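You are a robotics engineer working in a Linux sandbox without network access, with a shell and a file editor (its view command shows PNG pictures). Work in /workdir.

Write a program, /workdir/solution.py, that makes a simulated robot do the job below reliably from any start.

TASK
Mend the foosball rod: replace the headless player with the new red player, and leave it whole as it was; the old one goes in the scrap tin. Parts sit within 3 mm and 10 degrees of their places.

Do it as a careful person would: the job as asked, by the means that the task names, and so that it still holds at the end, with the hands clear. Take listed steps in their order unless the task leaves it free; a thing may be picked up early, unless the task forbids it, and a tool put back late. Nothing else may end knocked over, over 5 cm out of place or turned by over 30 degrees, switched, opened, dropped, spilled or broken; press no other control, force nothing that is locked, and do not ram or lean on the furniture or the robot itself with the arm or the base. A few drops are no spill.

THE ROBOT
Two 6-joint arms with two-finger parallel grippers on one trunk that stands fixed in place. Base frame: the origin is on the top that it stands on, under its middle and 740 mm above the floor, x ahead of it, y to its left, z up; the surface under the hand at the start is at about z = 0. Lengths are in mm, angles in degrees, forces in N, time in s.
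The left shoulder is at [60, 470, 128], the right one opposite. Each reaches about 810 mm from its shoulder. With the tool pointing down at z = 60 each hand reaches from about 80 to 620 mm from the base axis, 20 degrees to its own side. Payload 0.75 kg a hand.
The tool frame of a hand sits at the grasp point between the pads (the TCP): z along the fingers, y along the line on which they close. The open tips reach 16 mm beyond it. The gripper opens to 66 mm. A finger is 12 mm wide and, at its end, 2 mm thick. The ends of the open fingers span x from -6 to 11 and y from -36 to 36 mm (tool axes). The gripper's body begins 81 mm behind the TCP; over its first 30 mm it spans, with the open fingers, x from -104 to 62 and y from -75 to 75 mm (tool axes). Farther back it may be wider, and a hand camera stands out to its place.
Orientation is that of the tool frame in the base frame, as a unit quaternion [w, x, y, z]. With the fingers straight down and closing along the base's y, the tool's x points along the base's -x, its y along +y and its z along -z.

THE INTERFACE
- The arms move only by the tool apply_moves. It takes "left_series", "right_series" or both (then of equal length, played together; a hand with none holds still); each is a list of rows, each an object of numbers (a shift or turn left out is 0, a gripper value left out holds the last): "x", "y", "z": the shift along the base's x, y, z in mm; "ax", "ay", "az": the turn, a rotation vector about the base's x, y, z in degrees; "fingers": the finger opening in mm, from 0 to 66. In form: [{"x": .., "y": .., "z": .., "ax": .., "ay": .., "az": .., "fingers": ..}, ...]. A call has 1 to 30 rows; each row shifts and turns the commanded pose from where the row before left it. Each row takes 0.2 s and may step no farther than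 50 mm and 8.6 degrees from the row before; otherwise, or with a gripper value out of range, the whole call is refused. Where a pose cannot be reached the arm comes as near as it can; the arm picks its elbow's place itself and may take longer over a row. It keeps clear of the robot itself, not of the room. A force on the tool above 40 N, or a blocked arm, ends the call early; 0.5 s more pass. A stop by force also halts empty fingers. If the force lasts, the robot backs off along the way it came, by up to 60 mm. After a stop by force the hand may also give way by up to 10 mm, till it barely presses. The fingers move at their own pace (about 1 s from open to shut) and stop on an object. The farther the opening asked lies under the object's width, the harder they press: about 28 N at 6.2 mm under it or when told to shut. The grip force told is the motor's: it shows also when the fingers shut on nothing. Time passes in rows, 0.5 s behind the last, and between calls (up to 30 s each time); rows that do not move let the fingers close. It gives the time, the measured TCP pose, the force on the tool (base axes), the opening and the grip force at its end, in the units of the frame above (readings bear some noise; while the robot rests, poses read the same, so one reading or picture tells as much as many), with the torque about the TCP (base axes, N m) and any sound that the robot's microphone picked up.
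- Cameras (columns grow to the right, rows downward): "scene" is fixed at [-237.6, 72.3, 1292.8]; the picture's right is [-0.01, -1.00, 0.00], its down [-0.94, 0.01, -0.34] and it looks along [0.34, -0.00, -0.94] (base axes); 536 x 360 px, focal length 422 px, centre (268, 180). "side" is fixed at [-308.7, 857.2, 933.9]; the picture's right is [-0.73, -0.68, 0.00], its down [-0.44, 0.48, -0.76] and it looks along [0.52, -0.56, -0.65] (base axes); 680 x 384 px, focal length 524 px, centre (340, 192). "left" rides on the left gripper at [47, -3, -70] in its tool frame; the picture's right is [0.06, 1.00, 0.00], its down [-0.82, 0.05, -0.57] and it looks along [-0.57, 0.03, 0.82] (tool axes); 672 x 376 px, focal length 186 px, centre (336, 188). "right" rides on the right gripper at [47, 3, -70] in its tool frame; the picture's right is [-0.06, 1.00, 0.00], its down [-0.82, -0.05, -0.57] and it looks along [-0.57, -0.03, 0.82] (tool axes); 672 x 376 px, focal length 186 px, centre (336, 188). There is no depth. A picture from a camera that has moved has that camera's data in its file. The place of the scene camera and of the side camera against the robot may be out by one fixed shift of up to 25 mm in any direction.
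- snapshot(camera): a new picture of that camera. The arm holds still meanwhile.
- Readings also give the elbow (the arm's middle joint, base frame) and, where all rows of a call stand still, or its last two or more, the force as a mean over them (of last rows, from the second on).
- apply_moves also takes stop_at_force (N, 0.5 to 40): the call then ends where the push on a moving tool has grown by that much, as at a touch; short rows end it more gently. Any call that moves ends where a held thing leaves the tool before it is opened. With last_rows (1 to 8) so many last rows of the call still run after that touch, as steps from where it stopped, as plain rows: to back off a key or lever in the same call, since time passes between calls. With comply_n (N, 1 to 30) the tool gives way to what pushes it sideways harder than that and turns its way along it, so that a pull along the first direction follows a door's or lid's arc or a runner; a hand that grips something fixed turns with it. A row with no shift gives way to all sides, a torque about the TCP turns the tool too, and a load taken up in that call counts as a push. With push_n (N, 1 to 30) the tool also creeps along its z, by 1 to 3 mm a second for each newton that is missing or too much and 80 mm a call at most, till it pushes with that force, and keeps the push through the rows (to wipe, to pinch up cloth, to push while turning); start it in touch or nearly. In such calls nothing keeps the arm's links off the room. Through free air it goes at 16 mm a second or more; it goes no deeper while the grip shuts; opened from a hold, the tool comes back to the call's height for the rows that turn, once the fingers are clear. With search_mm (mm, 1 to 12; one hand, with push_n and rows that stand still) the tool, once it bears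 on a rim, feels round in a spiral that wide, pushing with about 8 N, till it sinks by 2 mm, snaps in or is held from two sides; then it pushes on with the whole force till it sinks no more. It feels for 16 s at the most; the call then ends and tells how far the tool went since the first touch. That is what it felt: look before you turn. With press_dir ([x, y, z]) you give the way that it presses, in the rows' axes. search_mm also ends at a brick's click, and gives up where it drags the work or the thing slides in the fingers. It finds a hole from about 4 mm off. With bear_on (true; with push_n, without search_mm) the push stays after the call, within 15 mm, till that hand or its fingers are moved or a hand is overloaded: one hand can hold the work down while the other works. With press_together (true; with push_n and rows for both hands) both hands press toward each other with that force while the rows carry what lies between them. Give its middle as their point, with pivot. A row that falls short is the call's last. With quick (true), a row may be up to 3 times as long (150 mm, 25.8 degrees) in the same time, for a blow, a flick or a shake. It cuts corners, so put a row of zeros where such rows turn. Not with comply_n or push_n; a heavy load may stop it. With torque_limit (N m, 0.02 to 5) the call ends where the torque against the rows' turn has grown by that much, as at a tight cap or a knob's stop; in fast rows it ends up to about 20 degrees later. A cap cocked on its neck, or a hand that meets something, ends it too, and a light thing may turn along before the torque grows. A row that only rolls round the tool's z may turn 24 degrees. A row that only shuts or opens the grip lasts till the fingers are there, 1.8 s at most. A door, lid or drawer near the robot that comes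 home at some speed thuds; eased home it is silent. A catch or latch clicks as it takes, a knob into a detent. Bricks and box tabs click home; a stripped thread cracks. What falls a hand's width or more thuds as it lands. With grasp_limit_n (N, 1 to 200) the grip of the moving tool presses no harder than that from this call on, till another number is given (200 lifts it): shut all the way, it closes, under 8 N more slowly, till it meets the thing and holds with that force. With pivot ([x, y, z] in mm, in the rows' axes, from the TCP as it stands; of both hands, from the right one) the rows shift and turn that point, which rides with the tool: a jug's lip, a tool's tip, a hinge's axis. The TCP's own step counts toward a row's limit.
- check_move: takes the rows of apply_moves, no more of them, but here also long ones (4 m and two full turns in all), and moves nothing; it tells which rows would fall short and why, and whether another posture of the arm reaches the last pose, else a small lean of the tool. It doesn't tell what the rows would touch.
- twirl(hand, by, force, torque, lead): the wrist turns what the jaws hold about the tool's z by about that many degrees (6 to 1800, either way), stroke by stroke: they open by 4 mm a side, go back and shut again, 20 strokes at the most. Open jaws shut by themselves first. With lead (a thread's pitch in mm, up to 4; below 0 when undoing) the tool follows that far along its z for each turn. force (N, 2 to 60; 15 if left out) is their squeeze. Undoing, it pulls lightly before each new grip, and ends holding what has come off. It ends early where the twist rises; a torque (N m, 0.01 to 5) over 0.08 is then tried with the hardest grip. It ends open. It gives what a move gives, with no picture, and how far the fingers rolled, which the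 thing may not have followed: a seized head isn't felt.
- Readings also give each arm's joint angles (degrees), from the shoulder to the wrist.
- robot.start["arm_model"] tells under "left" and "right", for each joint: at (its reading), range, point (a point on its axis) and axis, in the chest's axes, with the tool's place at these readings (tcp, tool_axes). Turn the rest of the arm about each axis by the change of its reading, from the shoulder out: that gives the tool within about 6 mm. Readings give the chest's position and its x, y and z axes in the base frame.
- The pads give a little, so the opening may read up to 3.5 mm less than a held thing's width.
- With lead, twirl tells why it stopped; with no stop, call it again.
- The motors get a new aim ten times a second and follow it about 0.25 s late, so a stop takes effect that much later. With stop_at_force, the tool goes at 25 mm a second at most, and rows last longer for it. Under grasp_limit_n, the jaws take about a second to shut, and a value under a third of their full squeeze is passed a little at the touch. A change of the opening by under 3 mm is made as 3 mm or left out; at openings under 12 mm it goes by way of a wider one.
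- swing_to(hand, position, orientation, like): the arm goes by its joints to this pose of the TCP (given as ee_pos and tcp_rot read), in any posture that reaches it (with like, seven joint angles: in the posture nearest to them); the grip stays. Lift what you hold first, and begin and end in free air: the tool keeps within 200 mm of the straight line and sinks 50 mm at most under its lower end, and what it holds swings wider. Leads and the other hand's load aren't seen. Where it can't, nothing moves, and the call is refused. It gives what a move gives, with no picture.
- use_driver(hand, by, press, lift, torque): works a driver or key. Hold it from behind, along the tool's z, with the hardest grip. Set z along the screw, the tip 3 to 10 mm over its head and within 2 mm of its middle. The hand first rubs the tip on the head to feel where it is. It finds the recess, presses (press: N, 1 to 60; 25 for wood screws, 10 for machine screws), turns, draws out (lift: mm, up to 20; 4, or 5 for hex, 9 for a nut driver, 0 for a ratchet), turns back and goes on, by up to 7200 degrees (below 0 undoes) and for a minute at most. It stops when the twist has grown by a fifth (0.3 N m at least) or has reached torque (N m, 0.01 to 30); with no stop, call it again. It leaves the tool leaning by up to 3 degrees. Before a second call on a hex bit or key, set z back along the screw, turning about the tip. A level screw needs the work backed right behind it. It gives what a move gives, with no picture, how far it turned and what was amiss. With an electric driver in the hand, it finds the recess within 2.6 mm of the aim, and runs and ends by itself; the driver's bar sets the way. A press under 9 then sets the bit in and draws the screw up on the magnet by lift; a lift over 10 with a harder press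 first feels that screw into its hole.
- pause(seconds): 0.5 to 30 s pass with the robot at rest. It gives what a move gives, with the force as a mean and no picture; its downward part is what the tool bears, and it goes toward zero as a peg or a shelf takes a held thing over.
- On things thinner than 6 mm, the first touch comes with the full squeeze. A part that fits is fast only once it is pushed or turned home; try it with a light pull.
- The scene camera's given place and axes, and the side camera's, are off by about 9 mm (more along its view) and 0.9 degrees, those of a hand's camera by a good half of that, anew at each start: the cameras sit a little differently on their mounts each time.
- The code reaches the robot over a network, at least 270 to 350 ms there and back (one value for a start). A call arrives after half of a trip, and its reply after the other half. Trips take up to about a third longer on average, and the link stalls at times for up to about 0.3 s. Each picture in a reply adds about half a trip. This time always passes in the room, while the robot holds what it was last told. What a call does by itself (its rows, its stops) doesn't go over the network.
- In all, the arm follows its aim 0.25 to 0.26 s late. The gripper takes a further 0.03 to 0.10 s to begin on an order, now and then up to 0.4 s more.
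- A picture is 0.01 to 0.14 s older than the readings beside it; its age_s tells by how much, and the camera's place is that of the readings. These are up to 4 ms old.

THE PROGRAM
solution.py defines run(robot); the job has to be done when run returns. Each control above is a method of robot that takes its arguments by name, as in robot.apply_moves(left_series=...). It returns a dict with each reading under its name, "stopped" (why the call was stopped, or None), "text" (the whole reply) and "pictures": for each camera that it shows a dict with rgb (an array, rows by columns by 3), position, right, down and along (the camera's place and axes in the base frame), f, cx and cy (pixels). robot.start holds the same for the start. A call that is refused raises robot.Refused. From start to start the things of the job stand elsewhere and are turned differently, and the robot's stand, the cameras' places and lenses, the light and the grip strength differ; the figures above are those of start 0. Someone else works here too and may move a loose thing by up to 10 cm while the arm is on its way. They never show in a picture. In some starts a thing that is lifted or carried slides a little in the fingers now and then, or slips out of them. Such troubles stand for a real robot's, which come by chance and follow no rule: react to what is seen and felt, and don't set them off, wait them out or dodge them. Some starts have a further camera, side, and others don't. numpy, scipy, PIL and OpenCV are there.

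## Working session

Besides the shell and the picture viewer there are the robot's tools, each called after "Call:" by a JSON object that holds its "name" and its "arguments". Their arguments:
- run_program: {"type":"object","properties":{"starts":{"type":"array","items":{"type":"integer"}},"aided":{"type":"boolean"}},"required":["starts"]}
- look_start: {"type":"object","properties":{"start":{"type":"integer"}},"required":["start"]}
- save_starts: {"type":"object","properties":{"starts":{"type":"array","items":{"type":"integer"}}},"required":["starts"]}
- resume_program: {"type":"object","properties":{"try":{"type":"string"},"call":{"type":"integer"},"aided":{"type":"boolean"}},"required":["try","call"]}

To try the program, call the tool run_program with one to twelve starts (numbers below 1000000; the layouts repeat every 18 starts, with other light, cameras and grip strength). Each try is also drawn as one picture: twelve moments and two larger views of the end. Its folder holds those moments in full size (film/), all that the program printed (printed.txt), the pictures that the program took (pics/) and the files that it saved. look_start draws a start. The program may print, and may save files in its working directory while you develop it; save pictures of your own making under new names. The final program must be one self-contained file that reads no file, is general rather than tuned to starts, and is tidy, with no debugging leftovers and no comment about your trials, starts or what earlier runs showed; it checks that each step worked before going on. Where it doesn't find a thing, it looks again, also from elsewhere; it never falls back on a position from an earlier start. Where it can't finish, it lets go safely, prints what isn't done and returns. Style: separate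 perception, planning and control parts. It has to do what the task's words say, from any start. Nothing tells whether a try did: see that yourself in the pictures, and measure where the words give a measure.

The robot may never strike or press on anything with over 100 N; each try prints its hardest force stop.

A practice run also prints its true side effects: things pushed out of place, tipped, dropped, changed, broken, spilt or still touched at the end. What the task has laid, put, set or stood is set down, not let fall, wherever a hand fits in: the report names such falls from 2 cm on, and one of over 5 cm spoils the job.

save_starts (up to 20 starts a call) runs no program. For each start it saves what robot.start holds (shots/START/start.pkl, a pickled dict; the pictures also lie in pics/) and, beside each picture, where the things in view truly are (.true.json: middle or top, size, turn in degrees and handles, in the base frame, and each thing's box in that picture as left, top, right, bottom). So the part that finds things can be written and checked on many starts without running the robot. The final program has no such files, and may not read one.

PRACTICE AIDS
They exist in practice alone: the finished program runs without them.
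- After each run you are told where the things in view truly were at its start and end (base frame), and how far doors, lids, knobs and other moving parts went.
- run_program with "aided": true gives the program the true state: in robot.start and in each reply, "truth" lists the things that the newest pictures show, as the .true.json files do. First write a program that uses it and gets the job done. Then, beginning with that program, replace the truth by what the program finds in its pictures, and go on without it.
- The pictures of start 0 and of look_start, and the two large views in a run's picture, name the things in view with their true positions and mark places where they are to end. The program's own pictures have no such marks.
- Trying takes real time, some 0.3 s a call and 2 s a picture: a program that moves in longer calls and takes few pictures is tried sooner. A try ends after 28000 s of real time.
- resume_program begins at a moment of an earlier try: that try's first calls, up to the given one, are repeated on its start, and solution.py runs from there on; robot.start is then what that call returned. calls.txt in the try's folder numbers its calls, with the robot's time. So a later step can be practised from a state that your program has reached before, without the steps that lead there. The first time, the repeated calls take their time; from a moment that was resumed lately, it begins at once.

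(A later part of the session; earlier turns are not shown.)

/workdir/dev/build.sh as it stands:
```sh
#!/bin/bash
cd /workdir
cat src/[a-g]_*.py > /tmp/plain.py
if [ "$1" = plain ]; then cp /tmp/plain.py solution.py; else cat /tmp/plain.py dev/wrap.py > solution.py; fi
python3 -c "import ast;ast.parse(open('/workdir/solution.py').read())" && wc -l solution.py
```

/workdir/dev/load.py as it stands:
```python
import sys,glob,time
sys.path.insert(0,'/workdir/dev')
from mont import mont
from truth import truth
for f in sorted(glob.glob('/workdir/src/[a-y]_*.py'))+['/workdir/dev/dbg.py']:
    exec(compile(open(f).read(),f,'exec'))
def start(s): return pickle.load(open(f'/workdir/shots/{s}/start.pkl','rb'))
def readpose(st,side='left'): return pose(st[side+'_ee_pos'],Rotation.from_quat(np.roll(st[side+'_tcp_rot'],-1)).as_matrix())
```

Call:
{"name": "run_program", "arguments": {"starts": [71,74,58,59,61,63,72,73,75,60,62,64]}}

```text
start 71: the program ran to its end; ended at 497 s after 270 calls; force stops 0; side effects: none; picture: runs/020_start71/film.png
truly, at the start (base frame, mm): rubber buffer middle [240.0, 200.0, 69.0], turned -90.0 degrees; red player middle [240.0, 212.0, 90.0], turned -90.0 degrees; white spacer middle [240.0, 200.0, 117.0], turned -90.0 degrees; red player middle [215.0, 297.0, 14.0], turned -25.0 degrees; white spacer middle [240.0, 200.0, 171.0], turned -90.0 degrees; red player middle [240.0, 212.0, 197.0], turned -90.0 degrees; rubber buffer middle [240.0, 201.0, 219.0], turned -90.0 degrees; yellow end cap middle [240.0, 200.0, 238.0], turned -90.0 degrees; headless player middle [240.0, 222.0, 144.0], turned -90.0 degrees; foot scrap top [290.0, -70.0, 4.0], turned -90.0 degrees; yellow dip pot middle [150.0, -200.0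, 19.0], turned -83.0 degrees
truly, at the end (base frame, mm): rubber buffer middle [240.0, 200.0, 69.0], turned -90.0 degrees; red player middle [240.0, 212.0, 90.0], turned -90.0 degrees; white spacer middle [240.0, 200.0, 117.0], turned -90.0 degrees; red player middle [240.0, 212.0, 144.0], turned -90.0 degrees; white spacer middle [240.0, 201.0, 171.0], turned -91.0 degrees; red player middle [240.0, 212.0, 197.0], turned -90.0 degrees; rubber buffer middle [240.0, 201.0, 219.0], turned -87.0 degrees; yellow end cap middle [240.0, 200.0, 238.0], turned -84.0 degrees; headless player middle [291.0, -71.0, 18.0], turned -91.0 degrees; foot scrap top [290.0, -70.0, 4.0], turned -90.0 degrees; foosball rod leaflet middle [615.0, 533.0, 133.0], turned -107.0 degrees; yellow dip pot middle [150.0, -200.0, 19.0], turned -83.0 degrees

start 74: the program ran to its end; ended at 525 s after 281 calls; force stops 0; side effects: none; picture: runs/020_start74/film.png
truly, at the start (base frame, mm): rubber buffer middle [240.0, 100.0, 69.0], turned -90.0 degrees; red player middle [240.0, 112.0, 90.0], turned -90.0 degrees; white spacer middle [240.0, 100.0, 117.0], turned -90.0 degrees; red player middle [190.0, -19.0, 14.0], turned 160.0 degrees; white spacer middle [240.0, 100.0, 171.0], turned -90.0 degrees; red player middle [240.0, 112.0, 197.0], turned -90.0 degrees; rubber buffer middle [240.0, 101.0, 219.0], turned -90.0 degrees; yellow end cap middle [240.0, 100.0, 238.0], turned -90.0 degrees; headless player middle [240.0, 122.0, 144.0], turned -90.0 degrees; foot scrap top [290.0, -170.0, 4.0], turned -90.0 degrees; yellow dip pot middle [150.0, -300.0, 19.0], turned -83.0 degrees; foosball rod leaflet middle [626.0, 439.0, 133.0], turned -97.0 degrees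; scrap tin middle [290.0, -170.0, 14.0], turned -90.0 degrees
truly, at the end (base frame, mm): rubber buffer middle [240.0, 100.0, 69.0], turned -90.0 degrees; red player middle [240.0, 112.0, 90.0], turned -90.0 degrees; white spacer middle [240.0, 100.0, 117.0], turned -90.0 degrees; red player middle [240.0, 112.0, 144.0], turned -90.0 degrees; white spacer middle [240.0, 101.0, 171.0], turned -91.0 degrees; red player middle [239.0, 112.0, 197.0], turned -90.0 degrees; rubber buffer middle [240.0, 101.0, 219.0], turned -89.0 degrees; yellow end cap middle [240.0, 100.0, 238.0], turned -88.0 degrees; headless player middle [290.0, -170.0, 18.0], turned -98.0 degrees; foot scrap top [290.0, -170.0, 4.0], turned -90.0 degrees; yellow dip pot middle [150.0, -300.0, 19.0], turned -83.0 degrees; foosball rod leaflet middle [626.0, 439.0, 133.0], turned -97.0 degrees; scrap tin middle [290.0, -170.0, 14.0], turned -90.0 degrees

start 58: the program ran to its end; ended at 513 s after 268 calls; force stops 0; side effects: none; picture: runs/020_start58/film.png
truly, at the start (base frame, mm): red player middle [240.0, 162.0, 90.0], turned -90.0 degrees; white spacer middle [240.0, 150.0, 117.0], turned -90.0 degrees; red player middle [96.0, 177.0, 14.0], turned -19.0 degrees; red player middle [240.0, 162.0, 197.0], turned -90.0 degrees; rubber buffer middle [240.0, 151.0, 219.0], turned -90.0 degrees; yellow end cap middle [240.0, 150.0, 238.0], turned -90.0 degrees; headless player middle [240.0, 172.0, 144.0], turned -90.0 degrees; foot scrap top [290.0, -120.0, 4.0], turned -90.0 degrees; yellow dip pot middle [150.0, -250.0, 19.0], turned -83.0 degrees
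truly, at the end (base frame, mm): rubber buffer middle [240.0, 150.0, 69.0], turned -90.0 degrees; red player middle [240.0, 162.0, 90.0], turned -90.0 degrees; white spacer middle [240.0, 150.0, 117.0], turned -90.0 degrees; red player middle [240.0, 162.0, 144.0], turned -90.0 degrees; white spacer middle [240.0, 151.0, 171.0], turned -91.0 degrees; red player middle [240.0, 162.0, 197.0], turned -90.0 degrees; rubber buffer middle [240.0, 150.0, 219.0], turned -94.0 degrees; yellow end cap middle [240.0, 150.0, 238.0], turned -85.0 degrees; headless player middle [290.0, -122.0, 18.0], turned -95.0 degrees; foot scrap top [290.0, -120.0, 4.0], turned -90.0 degrees; yellow dip pot middle [150.0, -250.0, 19.0], turned -83.0 degrees

start 59: the program ran to its end; ended at 268 s after 148 calls; force stops 1, the hardest at 40 N; side effects: none; picture: runs/020_start59/film.png
truly, at the start (base frame, mm): rubber buffer middle [240.0, 100.0, 69.0], turned -90.0 degrees; red player middle [240.0, 112.0, 90.0], turned -90.0 degrees; white spacer middle [240.0, 100.0, 117.0], turned -90.0 degrees; red player middle [276.0, 203.0, 14.0], turned 30.0 degrees; red player middle [240.0, 112.0, 197.0], turned -90.0 degrees; rubber buffer middle [240.0, 101.0, 219.0], turned -90.0 degrees; yellow end cap middle [240.0, 100.0, 238.0], turned -90.0 degrees; headless player middle [240.0, 122.0, 144.0], turned -90.0 degrees; foot scrap top [290.0, -170.0, 4.0], turned -90.0 degrees; foosball rod leaflet middle [589.0, 520.0, 133.0], turned -110.0 degrees; yellow dip pot middle [150.0, -300.0, 19.0], turned -83.0 degrees; scrap tin middle [290.0, -170.0, 14.0], turned -90.0 degrees
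truly, at the end (base frame, mm): red player middle [240.0, 112.0, 90.0], turned -90.0 degrees; red player middle [276.0, 203.0, 14.0], turned 30.0 degrees; red player middle [240.0, 112.0, 197.0], turned -90.0 degrees; rubber buffer middle [240.0, 101.0, 219.0], turned -90.0 degrees; yellow end cap middle [143.0, 122.0, 11.0], turned 180.0 degrees; headless player middle [240.0, 122.0, 144.0], turned -90.0 degrees; foot scrap top [290.0, -170.0, 4.0], turned -90.0 degrees; scrap tin middle [290.0, -170.0, 14.0], turned -90.0 degrees; yellow dip pot middle [150.0, -300.0, 19.0], turned -83.0 degrees
Trying again to take the end cap off, as the fingers have missed it.
Trying again to take the upper buffer off, as the fingers have missed it.
Trying again to take the upper buffer off, as the fingers have missed it.
Trying again to take the upper buffer off, as the fingers have missed it.
Trying again to take the upper buffer off, as the fingers have missed it.
Trying again to take the upper buffer off, as the fingers have missed it.
Trying again to take the upper buffer off, as the fingers have missed it.
Trying again to take the upper buffer off, as the fingers have missed it.
Trying again to take the upper buffer off, as the fingers have missed it.
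Trying again to take the upper buffer off, as the fingers have missed it.
Trying again to take the upper buffer off, as the fingers have missed it.
Trying again to take the upper buffer off, as the fingers have missed it.
Trying again to take the upper buffer off, as the fingers have missed it.
Trying again to take the upper buffer off, as the fingers have missed it.
Trying again to take the upper buffer off, as the fingers have missed it.
Stopped, as the tries to take the upper buffer off keep failing. Not done: take the upper buffer off; take the top player off; take the upper spacer off; put the headless player in the tin; put the new player on; put the upper spacer on; put the top player on; put the upper buffer on; put the end cap on; press the cap home; check the rod.

start 61: the program ran to its end; ended at 505 s after 276 calls; force stops 0; side effects: none; picture: runs/020_start61/film.png
truly, at the start (base frame, mm): rubber buffer middle [240.0, 200.0, 69.0], turned -90.0 degrees; red player middle [240.0, 212.0, 90.0], turned -90.0 degrees; white spacer middle [240.0, 200.0, 117.0], turned -90.0 degrees; red player middle [477.0, 293.0, 14.0], turned 1.0 degrees; white spacer middle [240.0, 200.0, 171.0], turned -90.0 degrees; red player middle [240.0, 212.0, 197.0], turned -90.0 degrees; rubber buffer middle [240.0, 201.0, 219.0], turned -90.0 degrees; yellow end cap middle [240.0, 200.0, 238.0], turned -90.0 degrees; headless player middle [240.0, 222.0, 144.0], turned -90.0 degrees; foot scrap top [290.0, -70.0, 4.0], turned -90.0 degrees; yellow dip pot middle [150.0, -200.0, 19.0], turned -83.0 degrees
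truly, at the end (base frame, mm): rubber buffer middle [240.0, 200.0, 69.0], turned -90.0 degrees; red player middle [240.0, 212.0, 90.0], turned -90.0 degrees; white spacer middle [240.0, 200.0, 117.0], turned -90.0 degrees; red player middle [240.0, 212.0, 144.0], turned -90.0 degrees; white spacer middle [240.0, 200.0, 171.0], turned -91.0 degrees; red player middle [241.0, 212.0, 197.0], turned -90.0 degrees; rubber buffer middle [241.0, 200.0, 219.0], turned -89.0 degrees; yellow end cap middle [240.0, 200.0, 238.0], turned -92.0 degrees; headless player middle [291.0, -71.0, 18.0], turned -92.0 degrees; foot scrap top [290.0, -70.0, 4.0], turned -90.0 degrees; yellow dip pot middle [150.0, -200.0, 19.0], turned -83.0 degrees; foosball rod leaflet middle [645.0, 642.0, 133.0], turned -86.0 degrees

start 63: the program ran to its end; ended at 503 s after 282 calls; force stops 0; side effects: none; picture: runs/020_start63/film.png
truly, at the start (base frame, mm): rubber buffer middle [240.0, 100.0, 69.0], turned -90.0 degrees; red player middle [240.0, 112.0, 90.0], turned -90.0 degrees; white spacer middle [240.0, 100.0, 117.0], turned -90.0 degrees; red player middle [221.0, 358.0, 14.0], turned -156.0 degrees; white spacer middle [240.0, 100.0, 171.0], turned -90.0 degrees; red player middle [240.0, 112.0, 197.0], turned -90.0 degrees; rubber buffer middle [240.0, 101.0, 219.0], turned -90.0 degrees; yellow end cap middle [240.0, 100.0, 238.0], turned -90.0 degrees; headless player middle [240.0, 122.0, 144.0], turned -90.0 degrees; foot scrap top [290.0, -170.0, 4.0], turned -90.0 degrees; yellow dip pot middle [150.0, -300.0, 19.0], turned -83.0 degrees; foosball rod leaflet middle [607.0, 497.0, 133.0], turned -100.0 degrees; scrap tin middle [290.0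, -170.0, 14.0], turned -90.0 degrees
truly, at the end (base frame, mm): rubber buffer middle [240.0, 100.0, 69.0], turned -90.0 degrees; red player middle [240.0, 112.0, 90.0], turned -90.0 degrees; white spacer middle [240.0, 100.0, 117.0], turned -90.0 degrees; red player middle [240.0, 112.0, 144.0], turned -90.0 degrees; white spacer middle [241.0, 100.0, 171.0], turned -88.0 degrees; red player middle [240.0, 112.0, 197.0], turned -90.0 degrees; rubber buffer middle [240.0, 100.0, 219.0], turned -90.0 degrees; yellow end cap middle [240.0, 100.0, 238.0], turned -89.0 degrees; headless player middle [289.0, -167.0, 18.0], turned -97.0 degrees; foot scrap top [290.0, -170.0, 4.0], turned -90.0 degrees; foosball rod leaflet middle [607.0, 497.0, 133.0], turned -100.0 degrees; yellow dip pot middle [150.0, -300.0, 19.0], turned -83.0 degrees; scrap tin middle [290.0, -170.0, 14.0], turned -90.0 degrees
Trying again to put the headless player in the tin, as it is not where it was.

start 72: the program ran to its end; ended at 499 s after 279 calls; force stops 0; side effects: none; picture: runs/020_start72/film.png
truly, at the start (base frame, mm): rubber buffer middle [140.0, 100.0, 69.0], turned -90.0 degrees; red player middle [140.0, 112.0, 90.0], turned -90.0 degrees; white spacer middle [140.0, 100.0, 117.0], turned -90.0 degrees; red player middle [145.0, 238.0, 14.0], turned 155.0 degrees; white spacer middle [140.0, 100.0, 171.0], turned -90.0 degrees; red player middle [140.0, 112.0, 197.0], turned -90.0 degrees; rubber buffer middle [140.0, 101.0, 219.0], turned -90.0 degrees; yellow end cap middle [140.0, 100.0, 238.0], turned -90.0 degrees; headless player middle [140.0, 122.0, 144.0], turned -90.0 degrees; foot scrap top [190.0, -170.0, 4.0], turned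 -90.0 degrees; stripped foosball game middle [550.0, -320.0, 50.0], turned -94.0 degrees; foosball rod leaflet middle [451.0, 542.0, 133.0], turned -97.0 degrees; yellow dip pot middle [50.0, -300.0, 19.0], turned -83.0 degrees; scrap tin middle [190.0, -170.0, 14.0], turned -90.0 degrees
truly, at the end (base frame, mm): rubber buffer middle [140.0, 100.0, 69.0], turned -90.0 degrees; red player middle [140.0, 112.0, 90.0], turned -90.0 degrees; white spacer middle [140.0, 100.0, 117.0], turned -90.0 degrees; red player middle [140.0, 112.0, 144.0], turned -90.0 degrees; white spacer middle [140.0, 101.0, 171.0], turned -92.0 degrees; red player middle [140.0, 112.0, 197.0], turned -91.0 degrees; rubber buffer middle [139.0, 99.0, 219.0], turned -87.0 degrees; yellow end cap middle [140.0, 100.0, 238.0], turned -65.0 degrees; headless player middle [189.0, -169.0, 18.0], turned -103.0 degrees; foot scrap top [190.0, -170.0, 4.0], turned -90.0 degrees; foosball rod leaflet middle [451.0, 542.0, 133.0], turned -97.0 degrees; yellow dip pot middle [50.0, -300.0, 19.0], turned -83.0 degrees; stripped foosball game middle [550.0, -320.0, 50.0], turned -94.0 degrees

start 73: the program ran to its end; ended at 478 s after 273 calls; force stops 0; side effects: none; picture: runs/020_start73/film.png
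truly, at the start (base frame, mm): rubber buffer middle [240.0, 200.0, 69.0], turned -90.0 degrees; red player middle [240.0, 212.0, 90.0], turned -90.0 degrees; white spacer middle [240.0, 200.0, 117.0], turned -90.0 degrees; red player middle [340.0, 225.0, 14.0], turned 74.0 degrees; white spacer middle [240.0, 200.0, 171.0], turned -90.0 degrees; red player middle [240.0, 212.0, 197.0], turned -90.0 degrees; rubber buffer middle [240.0, 201.0, 219.0], turned -90.0 degrees; yellow end cap middle [240.0, 200.0, 238.0], turned -90.0 degrees; headless player middle [240.0, 222.0, 144.0], turned -90.0 degrees; foot scrap top [290.0, -70.0, 4.0], turned -90.0 degrees; yellow dip pot middle [150.0, -200.0, 19.0], turned -83.0 degrees
truly, at the end (base frame, mm): rubber buffer middle [240.0, 200.0, 69.0], turned -90.0 degrees; red player middle [240.0, 212.0, 90.0], turned -90.0 degrees; white spacer middle [240.0, 200.0, 117.0], turned -90.0 degrees; red player middle [241.0, 212.0, 144.0], turned -90.0 degrees; white spacer middle [240.0, 200.0, 171.0], turned -90.0 degrees; red player middle [240.0, 212.0, 197.0], turned -90.0 degrees; rubber buffer middle [241.0, 201.0, 219.0], turned -89.0 degrees; yellow end cap middle [240.0, 200.0, 238.0], turned -87.0 degrees; headless player middle [292.0, -71.0, 18.0], turned -91.0 degrees; foot scrap top [290.0, -70.0, 4.0], turned -90.0 degrees; yellow dip pot middle [150.0, -200.0, 19.0], turned -83.0 degrees; foosball rod leaflet middle [647.0, 557.0, 133.0], turned -83.0 degrees

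start 75: the program ran to its end; ended at 509 s after 270 calls; force stops 0; side effects: none; picture: runs/020_start75/film.png
truly, at the start (base frame, mm): rubber buffer middle [140.0, 100.0, 69.0], turned -90.0 degrees; red player middle [140.0, 112.0, 90.0], turned -90.0 degrees; white spacer middle [140.0, 100.0, 117.0], turned -90.0 degrees; red player middle [260.0, 76.0, 14.0], turned -51.0 degrees; white spacer middle [140.0, 100.0, 171.0], turned -90.0 degrees; red player middle [140.0, 112.0, 197.0], turned -90.0 degrees; rubber buffer middle [140.0, 101.0, 219.0], turned -90.0 degrees; yellow end cap middle [140.0, 100.0, 238.0], turned -90.0 degrees; headless player middle [140.0, 122.0, 144.0], turned -90.0 degrees; foot scrap top [190.0, -170.0, 4.0], turned -90.0 degrees; stripped foosball game middle [550.0, -320.0, 50.0], turned -94.0 degrees; yellow dip pot middle [50.0, -300.0, 19.0], turned -83.0 degrees
truly, at the end (base frame, mm): rubber buffer middle [140.0, 100.0, 69.0], turned -90.0 degrees; red player middle [140.0, 112.0, 90.0], turned -90.0 degrees; white spacer middle [140.0, 100.0, 117.0], turned -90.0 degrees; red player middle [140.0, 112.0, 144.0], turned -90.0 degrees; white spacer middle [140.0, 100.0, 171.0], turned -92.0 degrees; red player middle [140.0, 112.0, 197.0], turned -90.0 degrees; rubber buffer middle [140.0, 101.0, 219.0], turned -91.0 degrees; yellow end cap middle [140.0, 100.0, 238.0], turned -86.0 degrees; headless player middle [191.0, -167.0, 18.0], turned 84.0 degrees; foot scrap top [190.0, -170.0, 4.0], turned -90.0 degrees; foosball rod leaflet middle [601.0, 509.0, 133.0], turned -94.0 degrees; stripped foosball game middle [550.0, -320.0, 50.0], turned -94.0 degrees; yellow dip pot middle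 [50.0, -300.0, 19.0], turned -83.0 degrees

start 60: the program ran to its end; ended at 526 s after 296 calls; force stops 0; side effects: none; picture: runs/020_start60/film.png
truly, at the start (base frame, mm): red player middle [240.0, 212.0, 90.0], turned -90.0 degrees; white spacer middle [240.0, 200.0, 117.0], turned -90.0 degrees; red player middle [222.0, 316.0, 14.0], turned 38.0 degrees; white spacer middle [240.0, 200.0, 171.0], turned -90.0 degrees; red player middle [240.0, 212.0, 197.0], turned -90.0 degrees; rubber buffer middle [240.0, 201.0, 219.0], turned -90.0 degrees; yellow end cap middle [240.0, 200.0, 238.0], turned -90.0 degrees; headless player middle [240.0, 222.0, 144.0], turned -90.0 degrees; foot scrap top [290.0, -70.0, 4.0], turned -90.0 degrees; yellow dip pot middle [150.0, -200.0, 19.0], turned -83.0 degrees
truly, at the end (base frame, mm): rubber buffer middle [240.0, 200.0, 69.0], turned -90.0 degrees; red player middle [240.0, 212.0, 90.0], turned -90.0 degrees; white spacer middle [240.0, 200.0, 117.0], turned -90.0 degrees; red player middle [240.0, 212.0, 144.0], turned -90.0 degrees; white spacer middle [240.0, 201.0, 171.0], turned -89.0 degrees; red player middle [240.0, 212.0, 197.0], turned -90.0 degrees; rubber buffer middle [241.0, 201.0, 219.0], turned -90.0 degrees; yellow end cap middle [240.0, 200.0, 238.0], turned -90.0 degrees; headless player middle [291.0, -71.0, 18.0], turned -92.0 degrees; foot scrap top [290.0, -70.0, 4.0], turned -90.0 degrees; yellow dip pot middle [150.0, -200.0, 19.0], turned -83.0 degrees

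start 62: the program ran to its end; ended at 546 s after 296 calls; force stops 0; side effects: none; picture: runs/020_start62/film.png
truly, at the start (base frame, mm): rubber buffer middle [240.0, 200.0, 69.0], turned -90.0 degrees; red player middle [240.0, 212.0, 90.0], turned -90.0 degrees; white spacer middle [240.0, 200.0, 117.0], turned -90.0 degrees; red player middle [153.0, 335.0, 14.0], turned 173.0 degrees; white spacer middle [240.0, 200.0, 171.0], turned -90.0 degrees; red player middle [240.0, 212.0, 197.0], turned -90.0 degrees; rubber buffer middle [240.0, 201.0, 219.0], turned -90.0 degrees; yellow end cap middle [240.0, 200.0, 238.0], turned -90.0 degrees; headless player middle [240.0, 222.0, 144.0], turned -90.0 degrees; foot scrap top [290.0, -70.0, 4.0], turned -90.0 degrees; yellow dip pot middle [150.0, -200.0, 19.0], turned -83.0 degrees
truly, at the end (base frame, mm): rubber buffer middle [240.0, 200.0, 69.0], turned -90.0 degrees; red player middle [240.0, 212.0, 90.0], turned -90.0 degrees; white spacer middle [240.0, 200.0, 117.0], turned -90.0 degrees; red player middle [240.0, 212.0, 144.0], turned -90.0 degrees; white spacer middle [240.0, 200.0, 171.0], turned -112.0 degrees; red player middle [240.0, 212.0, 197.0], turned -90.0 degrees; rubber buffer middle [241.0, 200.0, 219.0], turned -89.0 degrees; yellow end cap middle [240.0, 200.0, 238.0], turned -89.0 degrees; headless player middle [288.0, -70.0, 18.0], turned -93.0 degrees; foot scrap top [290.0, -70.0, 4.0], turned -90.0 degrees; foosball rod leaflet middle [607.0, 610.0, 133.0], turned -96.0 degrees; yellow dip pot middle [150.0, -200.0, 19.0], turned -83.0 degrees

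start 64: the program ran to its end; ended at 523 s after 274 calls; force stops 0; side effects: none; picture: runs/020_start64/film.png
truly, at the start (base frame, mm): red player middle [140.0, 112.0, 90.0], turned -90.0 degrees; red player middle [260.0, 50.0, 14.0], turned 36.0 degrees; red player middle [140.0, 112.0, 197.0], turned -90.0 degrees; rubber buffer middle [140.0, 101.0, 219.0], turned -90.0 degrees; yellow end cap middle [140.0, 100.0, 238.0], turned -90.0 degrees; headless player middle [140.0, 122.0, 144.0], turned -90.0 degrees; foot scrap top [190.0, -170.0, 4.0], turned -90.0 degrees; stripped foosball game middle [550.0, -320.0, 50.0], turned -94.0 degrees; foosball rod leaflet middle [468.0, 518.0, 133.0], turned -110.0 degrees; yellow dip pot middle [50.0, -300.0, 19.0], turned -83.0 degrees
truly, at the end (base frame, mm): red player middle [140.0, 112.0, 90.0], turned -90.0 degrees; red player middle [140.0, 112.0, 144.0], turned -90.0 degrees; white spacer middle [140.0, 100.0, 171.0], turned -93.0 degrees; red player middle [140.0, 112.0, 197.0], turned -90.0 degrees; rubber buffer middle [140.0, 100.0, 219.0], turned -88.0 degrees; yellow end cap middle [140.0, 100.0, 238.0], turned -91.0 degrees; headless player middle [190.0, -165.0, 18.0], turned 82.0 degrees; foot scrap top [190.0, -170.0, 4.0], turned -90.0 degrees; foosball rod leaflet middle [468.0, 518.0, 133.0], turned -110.0 degrees; stripped foosball game middle [550.0, -320.0, 50.0], turned -94.0 degrees; yellow dip pot middle [50.0, -300.0, 19.0], turned -83.0 degrees
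```

View /workdir/runs/020_start59/film.png

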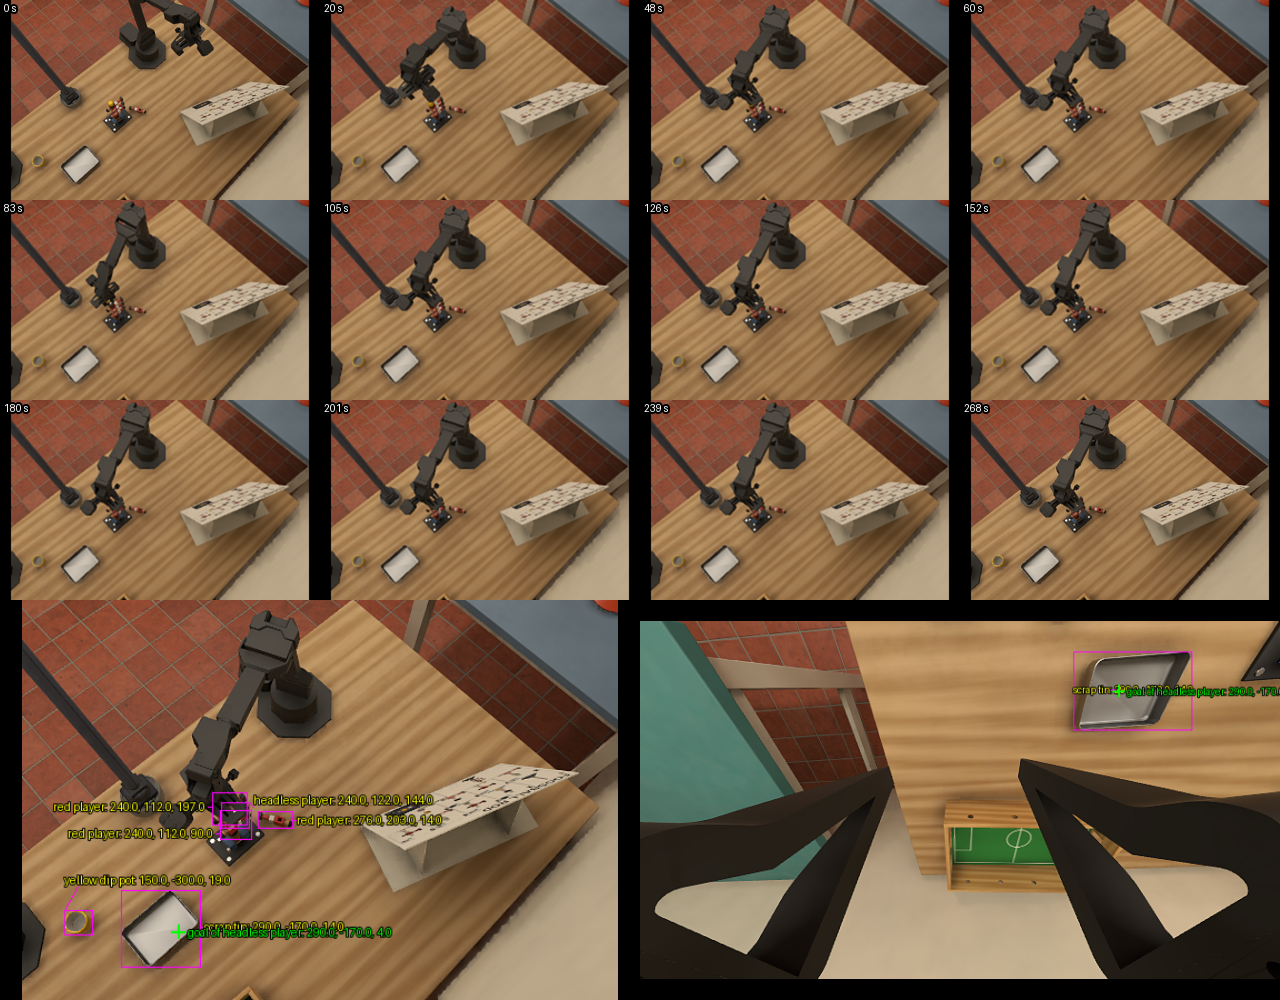

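```bash
cd /workdir; ls runs/020_start59 runs/020_start59/pics | head -70; head -70 runs/020_start59/calls.txt | cut -c1-200; cp -r src src_v4
```

```text
runs/020_start59:
calls.txt
film
film.png
pics
printed.txt
solution.py

runs/020_start59/pics:
000_left.json
000_left.png
000_right.json
000_right.png
000_scene.json
000_scene.png
000_side.json
000_side.png
003_left.json
003_left.png
006_left.json
006_left.png
009_left.json
009_left.png
011_left.json
011_left.png
014_left.json
014_left.png
017_left.json
017_left.png
020_left.json
020_left.png
022_left.json
022_left.png
030_left.json
030_left.png
032_left.json
032_left.png
035_left.json
035_left.png
037_left.json
037_left.png
040_left.json
040_left.png
047_left.json
047_left.png
050_left.json
050_left.png
052_left.json
052_left.png
060_left.json
060_left.png
062_left.json
062_left.png
070_left.json
070_left.png
072_left.json
072_left.png
079_left.json
079_left.png
082_left.json
082_left.png
089_left.json
089_left.png
091_left.json
091_left.png
098_left.json
098_left.png
101_left.json
101_left.png
109_left.json
1 8.6 s apply_moves
2 8.9 s snapshot
3 13.9 s apply_moves
4 14.2 s snapshot
5 19.6 s apply_moves
6 19.9 s snapshot
7 23.1 s apply_moves
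8 23.4 s snapshot
9 26.5 s apply_moves
10 26.8 s snapshot
11 43.0 s apply_moves
12 43.3 s snapshot
13 48.4 s apply_moves
14 48.7 s snapshot
15 51.1 s apply_moves
16 51.4 s snapshot
17 53.9 s apply_moves
18 55.1 s apply_moves
19 57.9 s apply_moves
20 59.7 s apply_moves
21 60.9 s apply_moves
22 61.2 s snapshot
23 63.7 s apply_moves
24 64.0 s snapshot
25 66.3 s apply_moves
26 66.6 s snapshot
27 69.0 s apply_moves
28 69.3 s snapshot
29 77.1 s apply_moves
30 77.4 s snapshot
31 79.9 s apply_moves
32 81.3 s apply_moves
33 82.7 s apply_moves
34 84.9 s apply_moves
35 86.8 s apply_moves
36 87.1 s snapshot
37 93.3 s apply_moves
38 93.6 s snapshot
39 96.3 s apply_moves
40 96.6 s snapshot
41 99.1 s apply_moves
42 100.2 s apply_moves
43 102.7 s apply_moves
44 104.7 s apply_moves
45 106.0 s apply_moves
46 106.3 s snapshot
47 109.0 s apply_moves
48 109.3 s snapshot
49 111.8 s apply_moves
50 113.0 s apply_moves
51 115.4 s apply_moves
52 117.5 s apply_moves
53 118.7 s apply_moves
54 119.0 s snapshot
55 121.7 s apply_moves
56 122.0 s snapshot
57 124.5 s apply_moves
58 125.7 s apply_moves
59 128.1 s apply_moves
60 130.2 s apply_moves
61 131.4 s apply_moves
62 131.7 s snapshot
63 134.4 s apply_moves
64 134.7 s snapshot
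65 137.2 s apply_moves
66 138.4 s apply_moves
67 141.2 s apply_moves
68 143.3 s apply_moves
69 144.5 s apply_moves
70 144.8 s snapshot
```

```bash
cd /workdir; dev/build.sh
```

```text
2095 solution.py
```

Call:
{"name": "run_program", "arguments": {"starts": [59], "aided": true}}

```text
start 59: the program ran to its end; ended at 262 s after 140 calls; force stops 1, the hardest at 40 N; side effects: none; picture: runs/021_start59/film.png
truly, at the start (base frame, mm): rubber buffer middle [240.0, 100.0, 69.0], turned -90.0 degrees; red player middle [240.0, 112.0, 90.0], turned -90.0 degrees; white spacer middle [240.0, 100.0, 117.0], turned -90.0 degrees; red player middle [276.0, 203.0, 14.0], turned 30.0 degrees; red player middle [240.0, 112.0, 197.0], turned -90.0 degrees; rubber buffer middle [240.0, 101.0, 219.0], turned -90.0 degrees; yellow end cap middle [240.0, 100.0, 238.0], turned -90.0 degrees; headless player middle [240.0, 122.0, 144.0], turned -90.0 degrees; foot scrap top [290.0, -170.0, 4.0], turned -90.0 degrees; foosball rod leaflet middle [589.0, 520.0, 133.0], turned -110.0 degrees; yellow dip pot middle [150.0, -300.0, 19.0], turned -83.0 degrees; scrap tin middle [290.0, -170.0, 14.0], turned -90.0 degrees
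truly, at the end (base frame, mm): red player middle [240.0, 112.0, 90.0], turned -90.0 degrees; red player middle [276.0, 203.0, 14.0], turned 30.0 degrees; red player middle [240.0, 112.0, 197.0], turned -90.0 degrees; rubber buffer middle [240.0, 101.0, 219.0], turned -90.0 degrees; yellow end cap middle [142.0, 121.0, 11.0], turned 180.0 degrees; headless player middle [240.0, 122.0, 144.0], turned -90.0 degrees; foot scrap top [290.0, -170.0, 4.0], turned -90.0 degrees; scrap tin middle [290.0, -170.0, 14.0], turned -90.0 degrees; yellow dip pot middle [150.0, -300.0, 19.0], turned -83.0 degrees
Trying again to take the upper buffer off, as the fingers have missed it.
Trying again to take the upper buffer off, as the fingers have missed it.
Trying again to take the upper buffer off, as the fingers have missed it.
Trying again to take the upper buffer off, as the fingers have missed it.
Trying again to take the upper buffer off, as the fingers have missed it.
Trying again to take the upper buffer off, as the fingers have missed it.
Trying again to take the upper buffer off, as the fingers have missed it.
Trying again to take the upper buffer off, as the fingers have missed it.
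Trying again to take the upper buffer off, as the fingers have missed it.
Trying again to take the upper buffer off, as the fingers have missed it.
Trying again to take the upper buffer off, as the fingers have missed it.
Trying again to take the upper buffer off, as the fingers have missed it.
Trying again to take the upper buffer off, as the fingers have missed it.
Trying again to take the upper buffer off, as the fingers have missed it.
Stopped, as the tries to take the upper buffer off keep failing. Not done: take the upper buffer off; take the top player off; take the upper spacer off; put the headless player in the tin; put the new player on; put the upper spacer on; put the top player on; put the upper buffer on; put the end cap on; press the cap home; check the rod.
robot time 261.5 calls 140 cpu 45
```

```bash
cd /workdir; cut -c1-210 runs/021_start59/trace.txt | head -75; echo ...; tail -22 runs/021_start59/trace.txt | cut -c1-330
```

```text
[  0    0.0 c    8] find_stand> ==== left
[  1   10.8 c    8] travel< goal [201.5  94.7 320. ] y-69 l0 r0 miss [-2.7  0.5  1.6] rot [-0.2 -0.   0.4] F [ -5.2  17.6 -13.2] gap 66.1
[  2   10.8 c   11] anchor< True [ 6.1  4.8 -0.2 -1.2  0.8 -0. ] q 0.90 n 396
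[  2   10.8 c   11] meet_stand< True q 0.90 sc 0.81 body 0.81 shown 1.00
[  3   17.3 c   11] travel< goal [261.9 127.7 300. ] y-133 l0 r0 miss [ 1.2 -1.1 -0.2] rot [-0.3  0.3  0. ] F [  6.7 -13.7   9.5] gap 66.1
[  4   17.3 c   11] anchor< True [-4.7 -2.8 -1.3 -0.6  0.3  0.2] q 0.87 n 392
[  5   23.1 c   11] travel< goal [211.6 104.4 320. ] y2 l0 r0 miss [ 2.  -0.9 -0.5] rot [ 1.  -0.9  0.2] F [ -7.5  19.4 -16.4] gap 66.1
[  6   23.1 c   11] anchor< True [-3.1  0.5 -0.  -0.1  0.1 -0. ] q 0.88 n 440
[  7   26.5 c   12] travel< goal [219.5 126.  295. ] y-43 l0 r0 miss [-1.3 -0.6  1.1] rot [ 0.1 -0.3  0. ] F [  7.4 -18.6  11.8] gap 66.1
[  8   26.5 c   12] anchor< True [-0.4  0.1 -0.2 -0.   0.  -0. ] q 0.88 n 400
[  9   29.9 c   12] travel< goal [240.3 135.6 285. ] y-88 l0 r0 miss [0.8 1.1 0.1] rot [-0.1 -0.2  0.3] F [  7.7 -16.3   8.7] gap 66.1
[ 10   29.9 c   12] anchor< True [ 0.  -0.3 -0.2 -0.   0.1  0.1] q 0.87 n 379
[ 10   29.9 c   12] find_stand< mountq 0.78
[ 10   29.9 c   13] see_tin< True [ 292.6 -178.8   -0. ] yaw 91.2 tilt 0.0 q 0.85 sc 0.97 body 0.98 shown 1.00
[ 10   29.9 c   27] see_anywhere< True [286.6 203.2  -0.1] yaw 30.3 tilt 0.0 q 0.32 sc 0.14 body 0.32 shown 1.00
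[ 10   29.9 c   27] examine> ==== left new player loose [286.6 203.2  -0.1] yaw 30.3 tilt 0.0
[ 11   48.3 c   27] travel< goal [267.2 226.  230. ] y-50 l0 r0 miss [-1.5 -0.9  2.8] rot [-0.6 -0.   0.5] F [  9.  -11.5   6.7] gap 66.1
[ 12   48.3 c   27] anchor< True [-0.8 -0.1 -0.5  0.1  0.  -0. ] q 0.77 n 212
[ 12   48.3 c   29] see_anywhere< True [286.4 203.7   0. ] yaw 30.2 tilt 0.0 q 0.01 sc 0.33 body 0.39 shown 0.45
[ 12   48.3 c   29] survey< stand [239.9  93.3   0. ] yaw -89.7 tilt 0.0 tin [ 292.6 -178.8   -0. ] yaw 91.2 tilt 0.0 new [286.4 203.7   0. ] yaw 30.2 tilt 0.0
[ 12   48.3 c   29] take> ==== left end cap rod [239.9  93.3 227. ] yaw -89.7 tilt 0.0 grip [239.9  93.3 249. ] y-90 l0 r0 gap 43
[ 13   54.3 c   30] travel< goal [239.9  93.3 286.5] y-90 l0 r0 miss [ 2.6  1.3 -0.7] rot [-0.  -0.2  0.5] F [ -7.5  17.5 -14.3] gap 42.9
[ 14   54.3 c   30] anchor< True [-0.1  0.1 -0.3  0.   0.  -0. ] q 0.87 n 377
[ 14   54.3 c   30] see_on_rod< True [240.   93.3 227.5] yaw -89.7 tilt 0.0 q 0.98 sc 0.98 body 0.99 shown 1.00
[ 15   57.2 c   30] move< goal [239.9  93.3 249. ] miss [2.2 0.8 0.2] rot [ 0.1 -0.2  0.3] F [  8.7 -17.4   9.9] gap 42.9
[ 16   57.2 c   30] anchor< True [ 0.5 -0.8  0.2  0.   0.   0. ] q 0.89 n 441
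[ 16   57.2 c   30] see_on_rod< True [239.9  93.3 227.2] yaw -89.7 tilt 0.0 q 0.97 sc 0.99 body 0.99 shown 1.00
[ 17   59.2 c   31] move< goal [239.9  93.3 249. ] miss [ 2.3  0.4 -1.5] rot [ 0.2 -0.   0.2] F [  8.8 -19.1   9. ] gap 42.9
[ 18   61.1 c   31] fingers< 0 -> 19.4 at [244.5  94.6 247.5] F [  9.1 -14.    2. ]
[ 19   61.1 c   31] see_held< True in_hand [-1.5 -4.6 20.8] slant 0.6 pose [240.2  92.9 226.6] yaw -89.4 tilt 0.5 q 0.79 sc 0.68 body 0.92 shown 0.90
[ 19   61.1 c   31] park> ==== left end cap hand [240.2  92.9 226.6] yaw -89.4 tilt 0.5
[ 20   63.8 c   31] TEXT heard: pop
[ 20   63.8 c   31] move< goal [244.6  94.4 283.4] miss [-2.1 -2.1 -1.6] rot [ 0.1  0.  -0.3] F [ -8.1  17.6 -12.3] gap 19.4
[ 21   63.8 c   31] anchor< True [-0.  -0.1  0.   0.   0.  -0. ] q 0.88 n 329
[ 21   63.8 c   31] see_held< True in_hand [-1.3 -5.  20.6] slant 0.4 pose [237.7  91.  261.1] yaw -89.8 tilt 0.2 q 0.77 sc 0.70 body 0.92 shown 0.89
[ 22   71.1 c   32] travel< goal [140.8 113.3  75.7] y-180 l-0 r-0 miss [-0.1  1.6 -1.6] rot [ 0.7  0.7 -0.3] F [ 0.1 -1.6  6.6] gap 19.4
[ 23   71.1 c   33] see_held< True in_hand [-1.3 -5.  20.6] slant 0.2 pose [139.4 119.8  53.7] yaw 179.9 tilt 1.0 q 0.87 sc 0.73 body 0.84 shown 0.89
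[ 23   71.1 c   33] sees_bare< True
[ 24   73.7 c   33] move< goal [141.2 113.3  27.7] miss [-0.4  0.6  0.4] rot [ 0.3  0.4 -0.3] F [ 0.7 -2.5  6.4] gap 19.4
[ 25   75.1 c   33] move< goal [141.2 113.3  22.7] miss [-0.5  1.3  1.1] rot [-0.2  0.1 -0.3] F [ 0.3 -2.5  6.8] gap 19.4
[ 26   76.6 c   33] move< goal [141.2 113.3  19.2] miss [ 0.5 -0.8  2.7] rot [-0.6  0.1 -0. ] F [-2.4 11.9  2.4] gap 19.4
[ 27   79.2 c   33] fingers< 42.7 -> 42.3 at [141.8 112.3  22. ] F [-0.1  1.1  0.4]
[ 28   81.0 c   33] move< goal [141.7 112.7  71. ] miss [-0.1  0.   0.9] rot [0.4 0.1 0.4] F [-1.1  0.6 -8.9] gap 42.3
[ 29   81.0 c   33] see_in_place< True [140.3 116.6  -0.4] yaw -179.9 tilt 0.0 q 0.94 sc 0.98 body 1.00 shown 1.00
[ 29   81.0 c   33] take> ==== left upper buffer rod [239.9  93.3 212. ] yaw -89.7 tilt 0.0 grip [239.9  93.3 232.5] y-90 l0 r0 gap 47
[ 30   87.4 c   33] travel< goal [239.9  93.3 286.5] y-90 l0 r0 miss [ 2.3 -1.  -0.3] rot [-0.3 -0.   0.1] F [ -8.5  18.  -12.7] gap 47.3
[ 31   87.4 c   34] anchor< True [ 0.1 -0.   0.   0.  -0.  -0. ] q 0.91 n 342
[ 31   87.4 c   34] see_on_rod< True [239.7  93.2 210.7] yaw -89.7 tilt 0.0 q 0.98 sc 0.84 body 0.85 shown 0.77
[ 32   90.4 c   34] move< goal [239.9  93.3 232.5] miss [ 1.2 -0.2 -2.2] rot [-0.  -0.1 -0.1] F [  8.9 -17.1   8.1] gap 47.3
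[ 33   90.4 c   34] anchor< True [ 0.  -0.2 -0.3  0.  -0.  -0.1] q 0.89 n 422
[ 33   90.4 c   34] see_on_rod< True [239.8  93.4 211.4] yaw -89.7 tilt 0.0 q 0.99 sc 0.91 body 0.91 shown 0.78
[ 34   92.4 c   34] move< goal [239.9  93.3 232.5] miss [ 1.3 -0.4  1.4] rot [-0.2 -0.3 -0.3] F [ 0.6  0.7 -7.5] gap 47.3
[ 35   94.4 c   34] fingers< 0 -> 7.8 at [244.7  93.8 236.3] F [ 2.4  2.3 -7.3]
[ 35   94.4 c   34] take! Setback the fingers have missed it
[ 35   94.4 c   34] recover> ==== left
[ 37   98.0 c   34] fingers< 47.0 -> 47.0 at [244.8  93.9 236.3] F [-0.3  0.8 -1.4]
[ 38   99.9 c   34] move< goal [244.8  93.9 286.5] miss [-2.5 -1.5 -0.1] rot [ 0.   0.1 -0.2] F [ -7.3  18.  -14. ] gap 47.0
[ 38   99.9 c   34] take> ==== left upper buffer rod [239.8  93.4 211.4] yaw -89.7 tilt 0.0 grip [239.8  93.4 231.9] y-90 l0 r0 gap 47
[ 39  101.1 c   34] travel< goal [239.8  93.4 286.5] y-90 l0 r0 miss [-0.4 -1.3 -0.2] rot [-0.4  0.1 -0.2] F [-3.6  8.5 -6.4] gap 47.0
[ 40  101.1 c   34] anchor< True [-0. -0. -0. -0. -0. -0.] q 0.93 n 342
[ 40  101.1 c   35] see_on_rod< True [239.9  93.1 210.3] yaw -89.7 tilt 0.0 q 0.94 sc 0.85 body 0.85 shown 0.76
[ 41  104.1 c   35] move< goal [239.8  93.4 231.9] miss [-1.3 -0.2 -1.5] rot [-0.4  0.4  0.3] F [  7.8 -17.5   8.4] gap 47.0
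[ 42  104.1 c   35] anchor< True [ 0.1  0.  -0.1 -0.  -0.  -0. ] q 0.90 n 426
[ 42  104.1 c   35] see_on_rod< True [239.8  93.3 211.1] yaw -89.7 tilt 0.0 q 0.99 sc 0.92 body 0.92 shown 0.77
[ 43  107.0 c   35] fingers< 0 -> 7.8 at [245.   94.5 230.5] F [ 10.  -12.5   0.6]
[ 43  107.0 c   35] take! Setback the fingers have missed it
[ 43  107.0 c   35] recover> ==== left
[ 45  111.0 c   35] fingers< 47.0 -> 47.0 at [245.1  94.4 230.7] F [-2.5  5.7 -4.6]
[ 46  113.1 c   35] move< goal [245.1  94.4 286.5] miss [-3.7 -2.3  0.5] rot [-0.3  0.5 -0.3] F [ -7.1  17.4 -13.4] gap 47.0
[ 46  113.1 c   35] take> ==== left upper buffer rod [239.8  93.3 211.1] yaw -89.7 tilt 0.0 grip [239.8  93.3 231.6] y-90 l0 r0 gap 47
[ 47  114.3 c   35] travel< goal [239.8  93.3 286.5] y-90 l0 r0 miss [ 0.3 -0.5  0.5] rot [-0.4 -0.3  0.1] F [-5.7 13.4 -9.9] gap 47.0
[ 48  114.3 c   35] anchor< True [-0. -0. -0.  0. -0.  0.] q 0.94 n 338
[ 48  114.3 c   35] see_on_rod< True [239.9  93.1 210.5] yaw -89.7 tilt 0.0 q 0.96 sc 0.86 body 0.86 shown 0.76
[ 49  117.3 c   35] move< goal [239.8  93.3 231.6] miss [ 0.3  0.1 -0.2] rot [-0.  -0.3 -0. ] F [  9.5 -17.4   7.8] gap 47.0
[ 50  117.3 c   36] anchor< True [ 0.1  0.  -0.1  0.  -0.   0. ] q 0.89 n 422
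...
[134  253.2 c   44] take> ==== left upper buffer rod [239.9  93.4 210.9] yaw -89.7 tilt 0.0 grip [239.9  93.4 231.4] y-90 l0 r0 gap 47
[135  254.4 c   44] travel< goal [239.9  93.4 286.5] y-90 l0 r0 miss [-1.6 -0.9 -0. ] rot [-0.1  0.4 -0. ] F [ -7.9  16.6 -13.2] gap 47.0
[136  254.4 c   44] anchor< True [-0. -0. -0. -0. -0. -0.] q 0.93 n 336
[136  254.4 c   44] see_on_rod< True [240.   93.2 210.2] yaw -89.7 tilt 0.0 q 0.94 sc 0.87 body 0.87 shown 0.76
[137  257.4 c   44] move< goal [239.9  93.4 231.4] miss [-0.3  0.   2.1] rot [0.2 0.  0.2] F [  8.3 -17.    7.6] gap 47.0
[138  257.4 c   44] anchor< True [ 0.  0. -0. -0. -0.  0.] q 0.89 n 421
[138  257.4 c   45] see_on_rod< True [239.9  93.3 211.1] yaw -89.7 tilt 0.0 q 0.98 sc 0.90 body 0.90 shown 0.78
[139  260.2 c   45] fingers< 0 -> 7.8 at [244.4  94.1 231.9] F [ 10.5 -16.9   3.3]
[139  260.2 c   45] take! Setback the fingers have missed it
[140  261.5 c   45] STOPPED time_s: 261.5
left_ee_pos: [241.7, 101.7, 244.8]
left_tcp_rot: [-0.024, 0.691, 0.722, 0.024]
left_wrist_force: [6.2, -12.5, 13.2]
left_wrist_torque: [0.45, 0.08, 0.05]
left_finger_gap: 8.1
left_finger_force: 32.5
left_joint angles: [64.5, 12.9, 0.0, 70.0, -1.6, 100.6, -23.3]
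left_elbow: [114.0, 357.0, 407.2]
right_ee_pos: [300.2, -470.3, 325.8]
right_tcp_rot: [-0.005, -0.003, 1.0, 0.0]
right_wrist
[140  261.5 c   45] move! Setback the arm stopped: stopped in row 3 (left hand): the force on the tool passed its limit at 40 N (the readings are from after the stop); the commanded pose is now the measured one
```

```bash
cd /workdir; export OMP_NUM_THREADS=1 OPENBLAS_NUM_THREADS=1; cat dev/dbg.py dev/vis.py dev/mont.py; grep -h "mountq" runs/01[6-9]*/trace.txt | awk '{print $NF}' | sort | uniq -c | tr '\n' ' '
```

```text
import pickle,os
np.set_printoptions(precision=2,suppress=True,linewidth=200)
def draw(v,solids,others=(),size=480,pad=15,k=None,box=None):
    o=Outline(v,solids,others)
    U=o.pixels if len(o.pixels) else np.array([[0,0],v.size])
    lo=np.maximum(U.min(0)-pad,0).astype(int);hi=(U.max(0)+pad).astype(int)
    if box is not None: lo,hi=np.array(box[:2]),np.array(box[2:])
    im=np.clip(v.image[lo[1]:hi[1],lo[0]:hi[0],::-1],0,255).astype(np.uint8)
    if k is None:k=min(8,size/max(im.shape[:2]))
    im=cv2.resize(im,None,fx=k,fy=k,interpolation=cv2.INTER_CUBIC)
    for u in o.pixels: cv2.circle(im,tuple(np.round((u-lo+.5)*k-.5).astype(int).tolist()),1 if k>3 else 0,(0,255,0),-1)
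    return im
exec(open('/workdir/dev/load.py').read())
KINDS={n:k for n,k,_ in STACK}; KINDS['new player']=PLAYER
def load_run(d):
    return pickle.load(open(d+'/log.pkl','rb')),pickle.load(open(d+'/vis.pkl','rb'))
class _Arm: pass
def scene(L,rec):
    """view, eye (with bench), part"""
    side=rec.get('side','left')
    v=View(L[rec['n']][2]['pictures'][side]); v.pose=rec['cam']; v.hand=rec['hand']; v.anchored=rec['anchored']
    v.fingers=placed(fingers_at(rec['gap']),v.hand)
    b=Bench(rec['stand']); b.tin=rec['tin']; part=None
    for p,(n,pl,T) in zip([*b.stack,b.new],rec['parts']):
        p.place={'table':'loose','tin':'loose'}.get(pl,pl); p.pose=T
        if n==rec['name']: part=p; p.in_hand=rec['in_hand']
    e=Eye.__new__(Eye); e.bench=b; e.arm=_Arm(); e.arm.gap=rec['gap']
    return v,e,part
import sys,cv2,numpy as np
def mont(ims,cols,out):
    h=max(i.shape[0] for i in ims);w=max(i.shape[1] for i in ims)
    ims=[np.pad(i,((0,h-i.shape[0]),(0,w-i.shape[1]),(0,0))) for i in ims]
    while len(ims)%cols: ims.append(np.zeros_like(ims[0]))
    cv2.imwrite(out,np.vstack([np.hstack(ims[i:i+cols]) for i in range(0,len(ims),cols)]))
if __name__=='__main__':
    cols=int(sys.argv[1]); mont([cv2.imread(f) for f in sys.argv[2:]],cols,'pics/m.png')
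      2 0.83       2 0.84       4 0.86       2 0.87       2 0.89       1 0.90       3 0.92       1 0.93       1 0.94       3 0.95       2 0.96       4 0.97       8 0.98       5 0.99      11 1.00 
```

View /workdir/runs/021_start59/pics/000_left.png

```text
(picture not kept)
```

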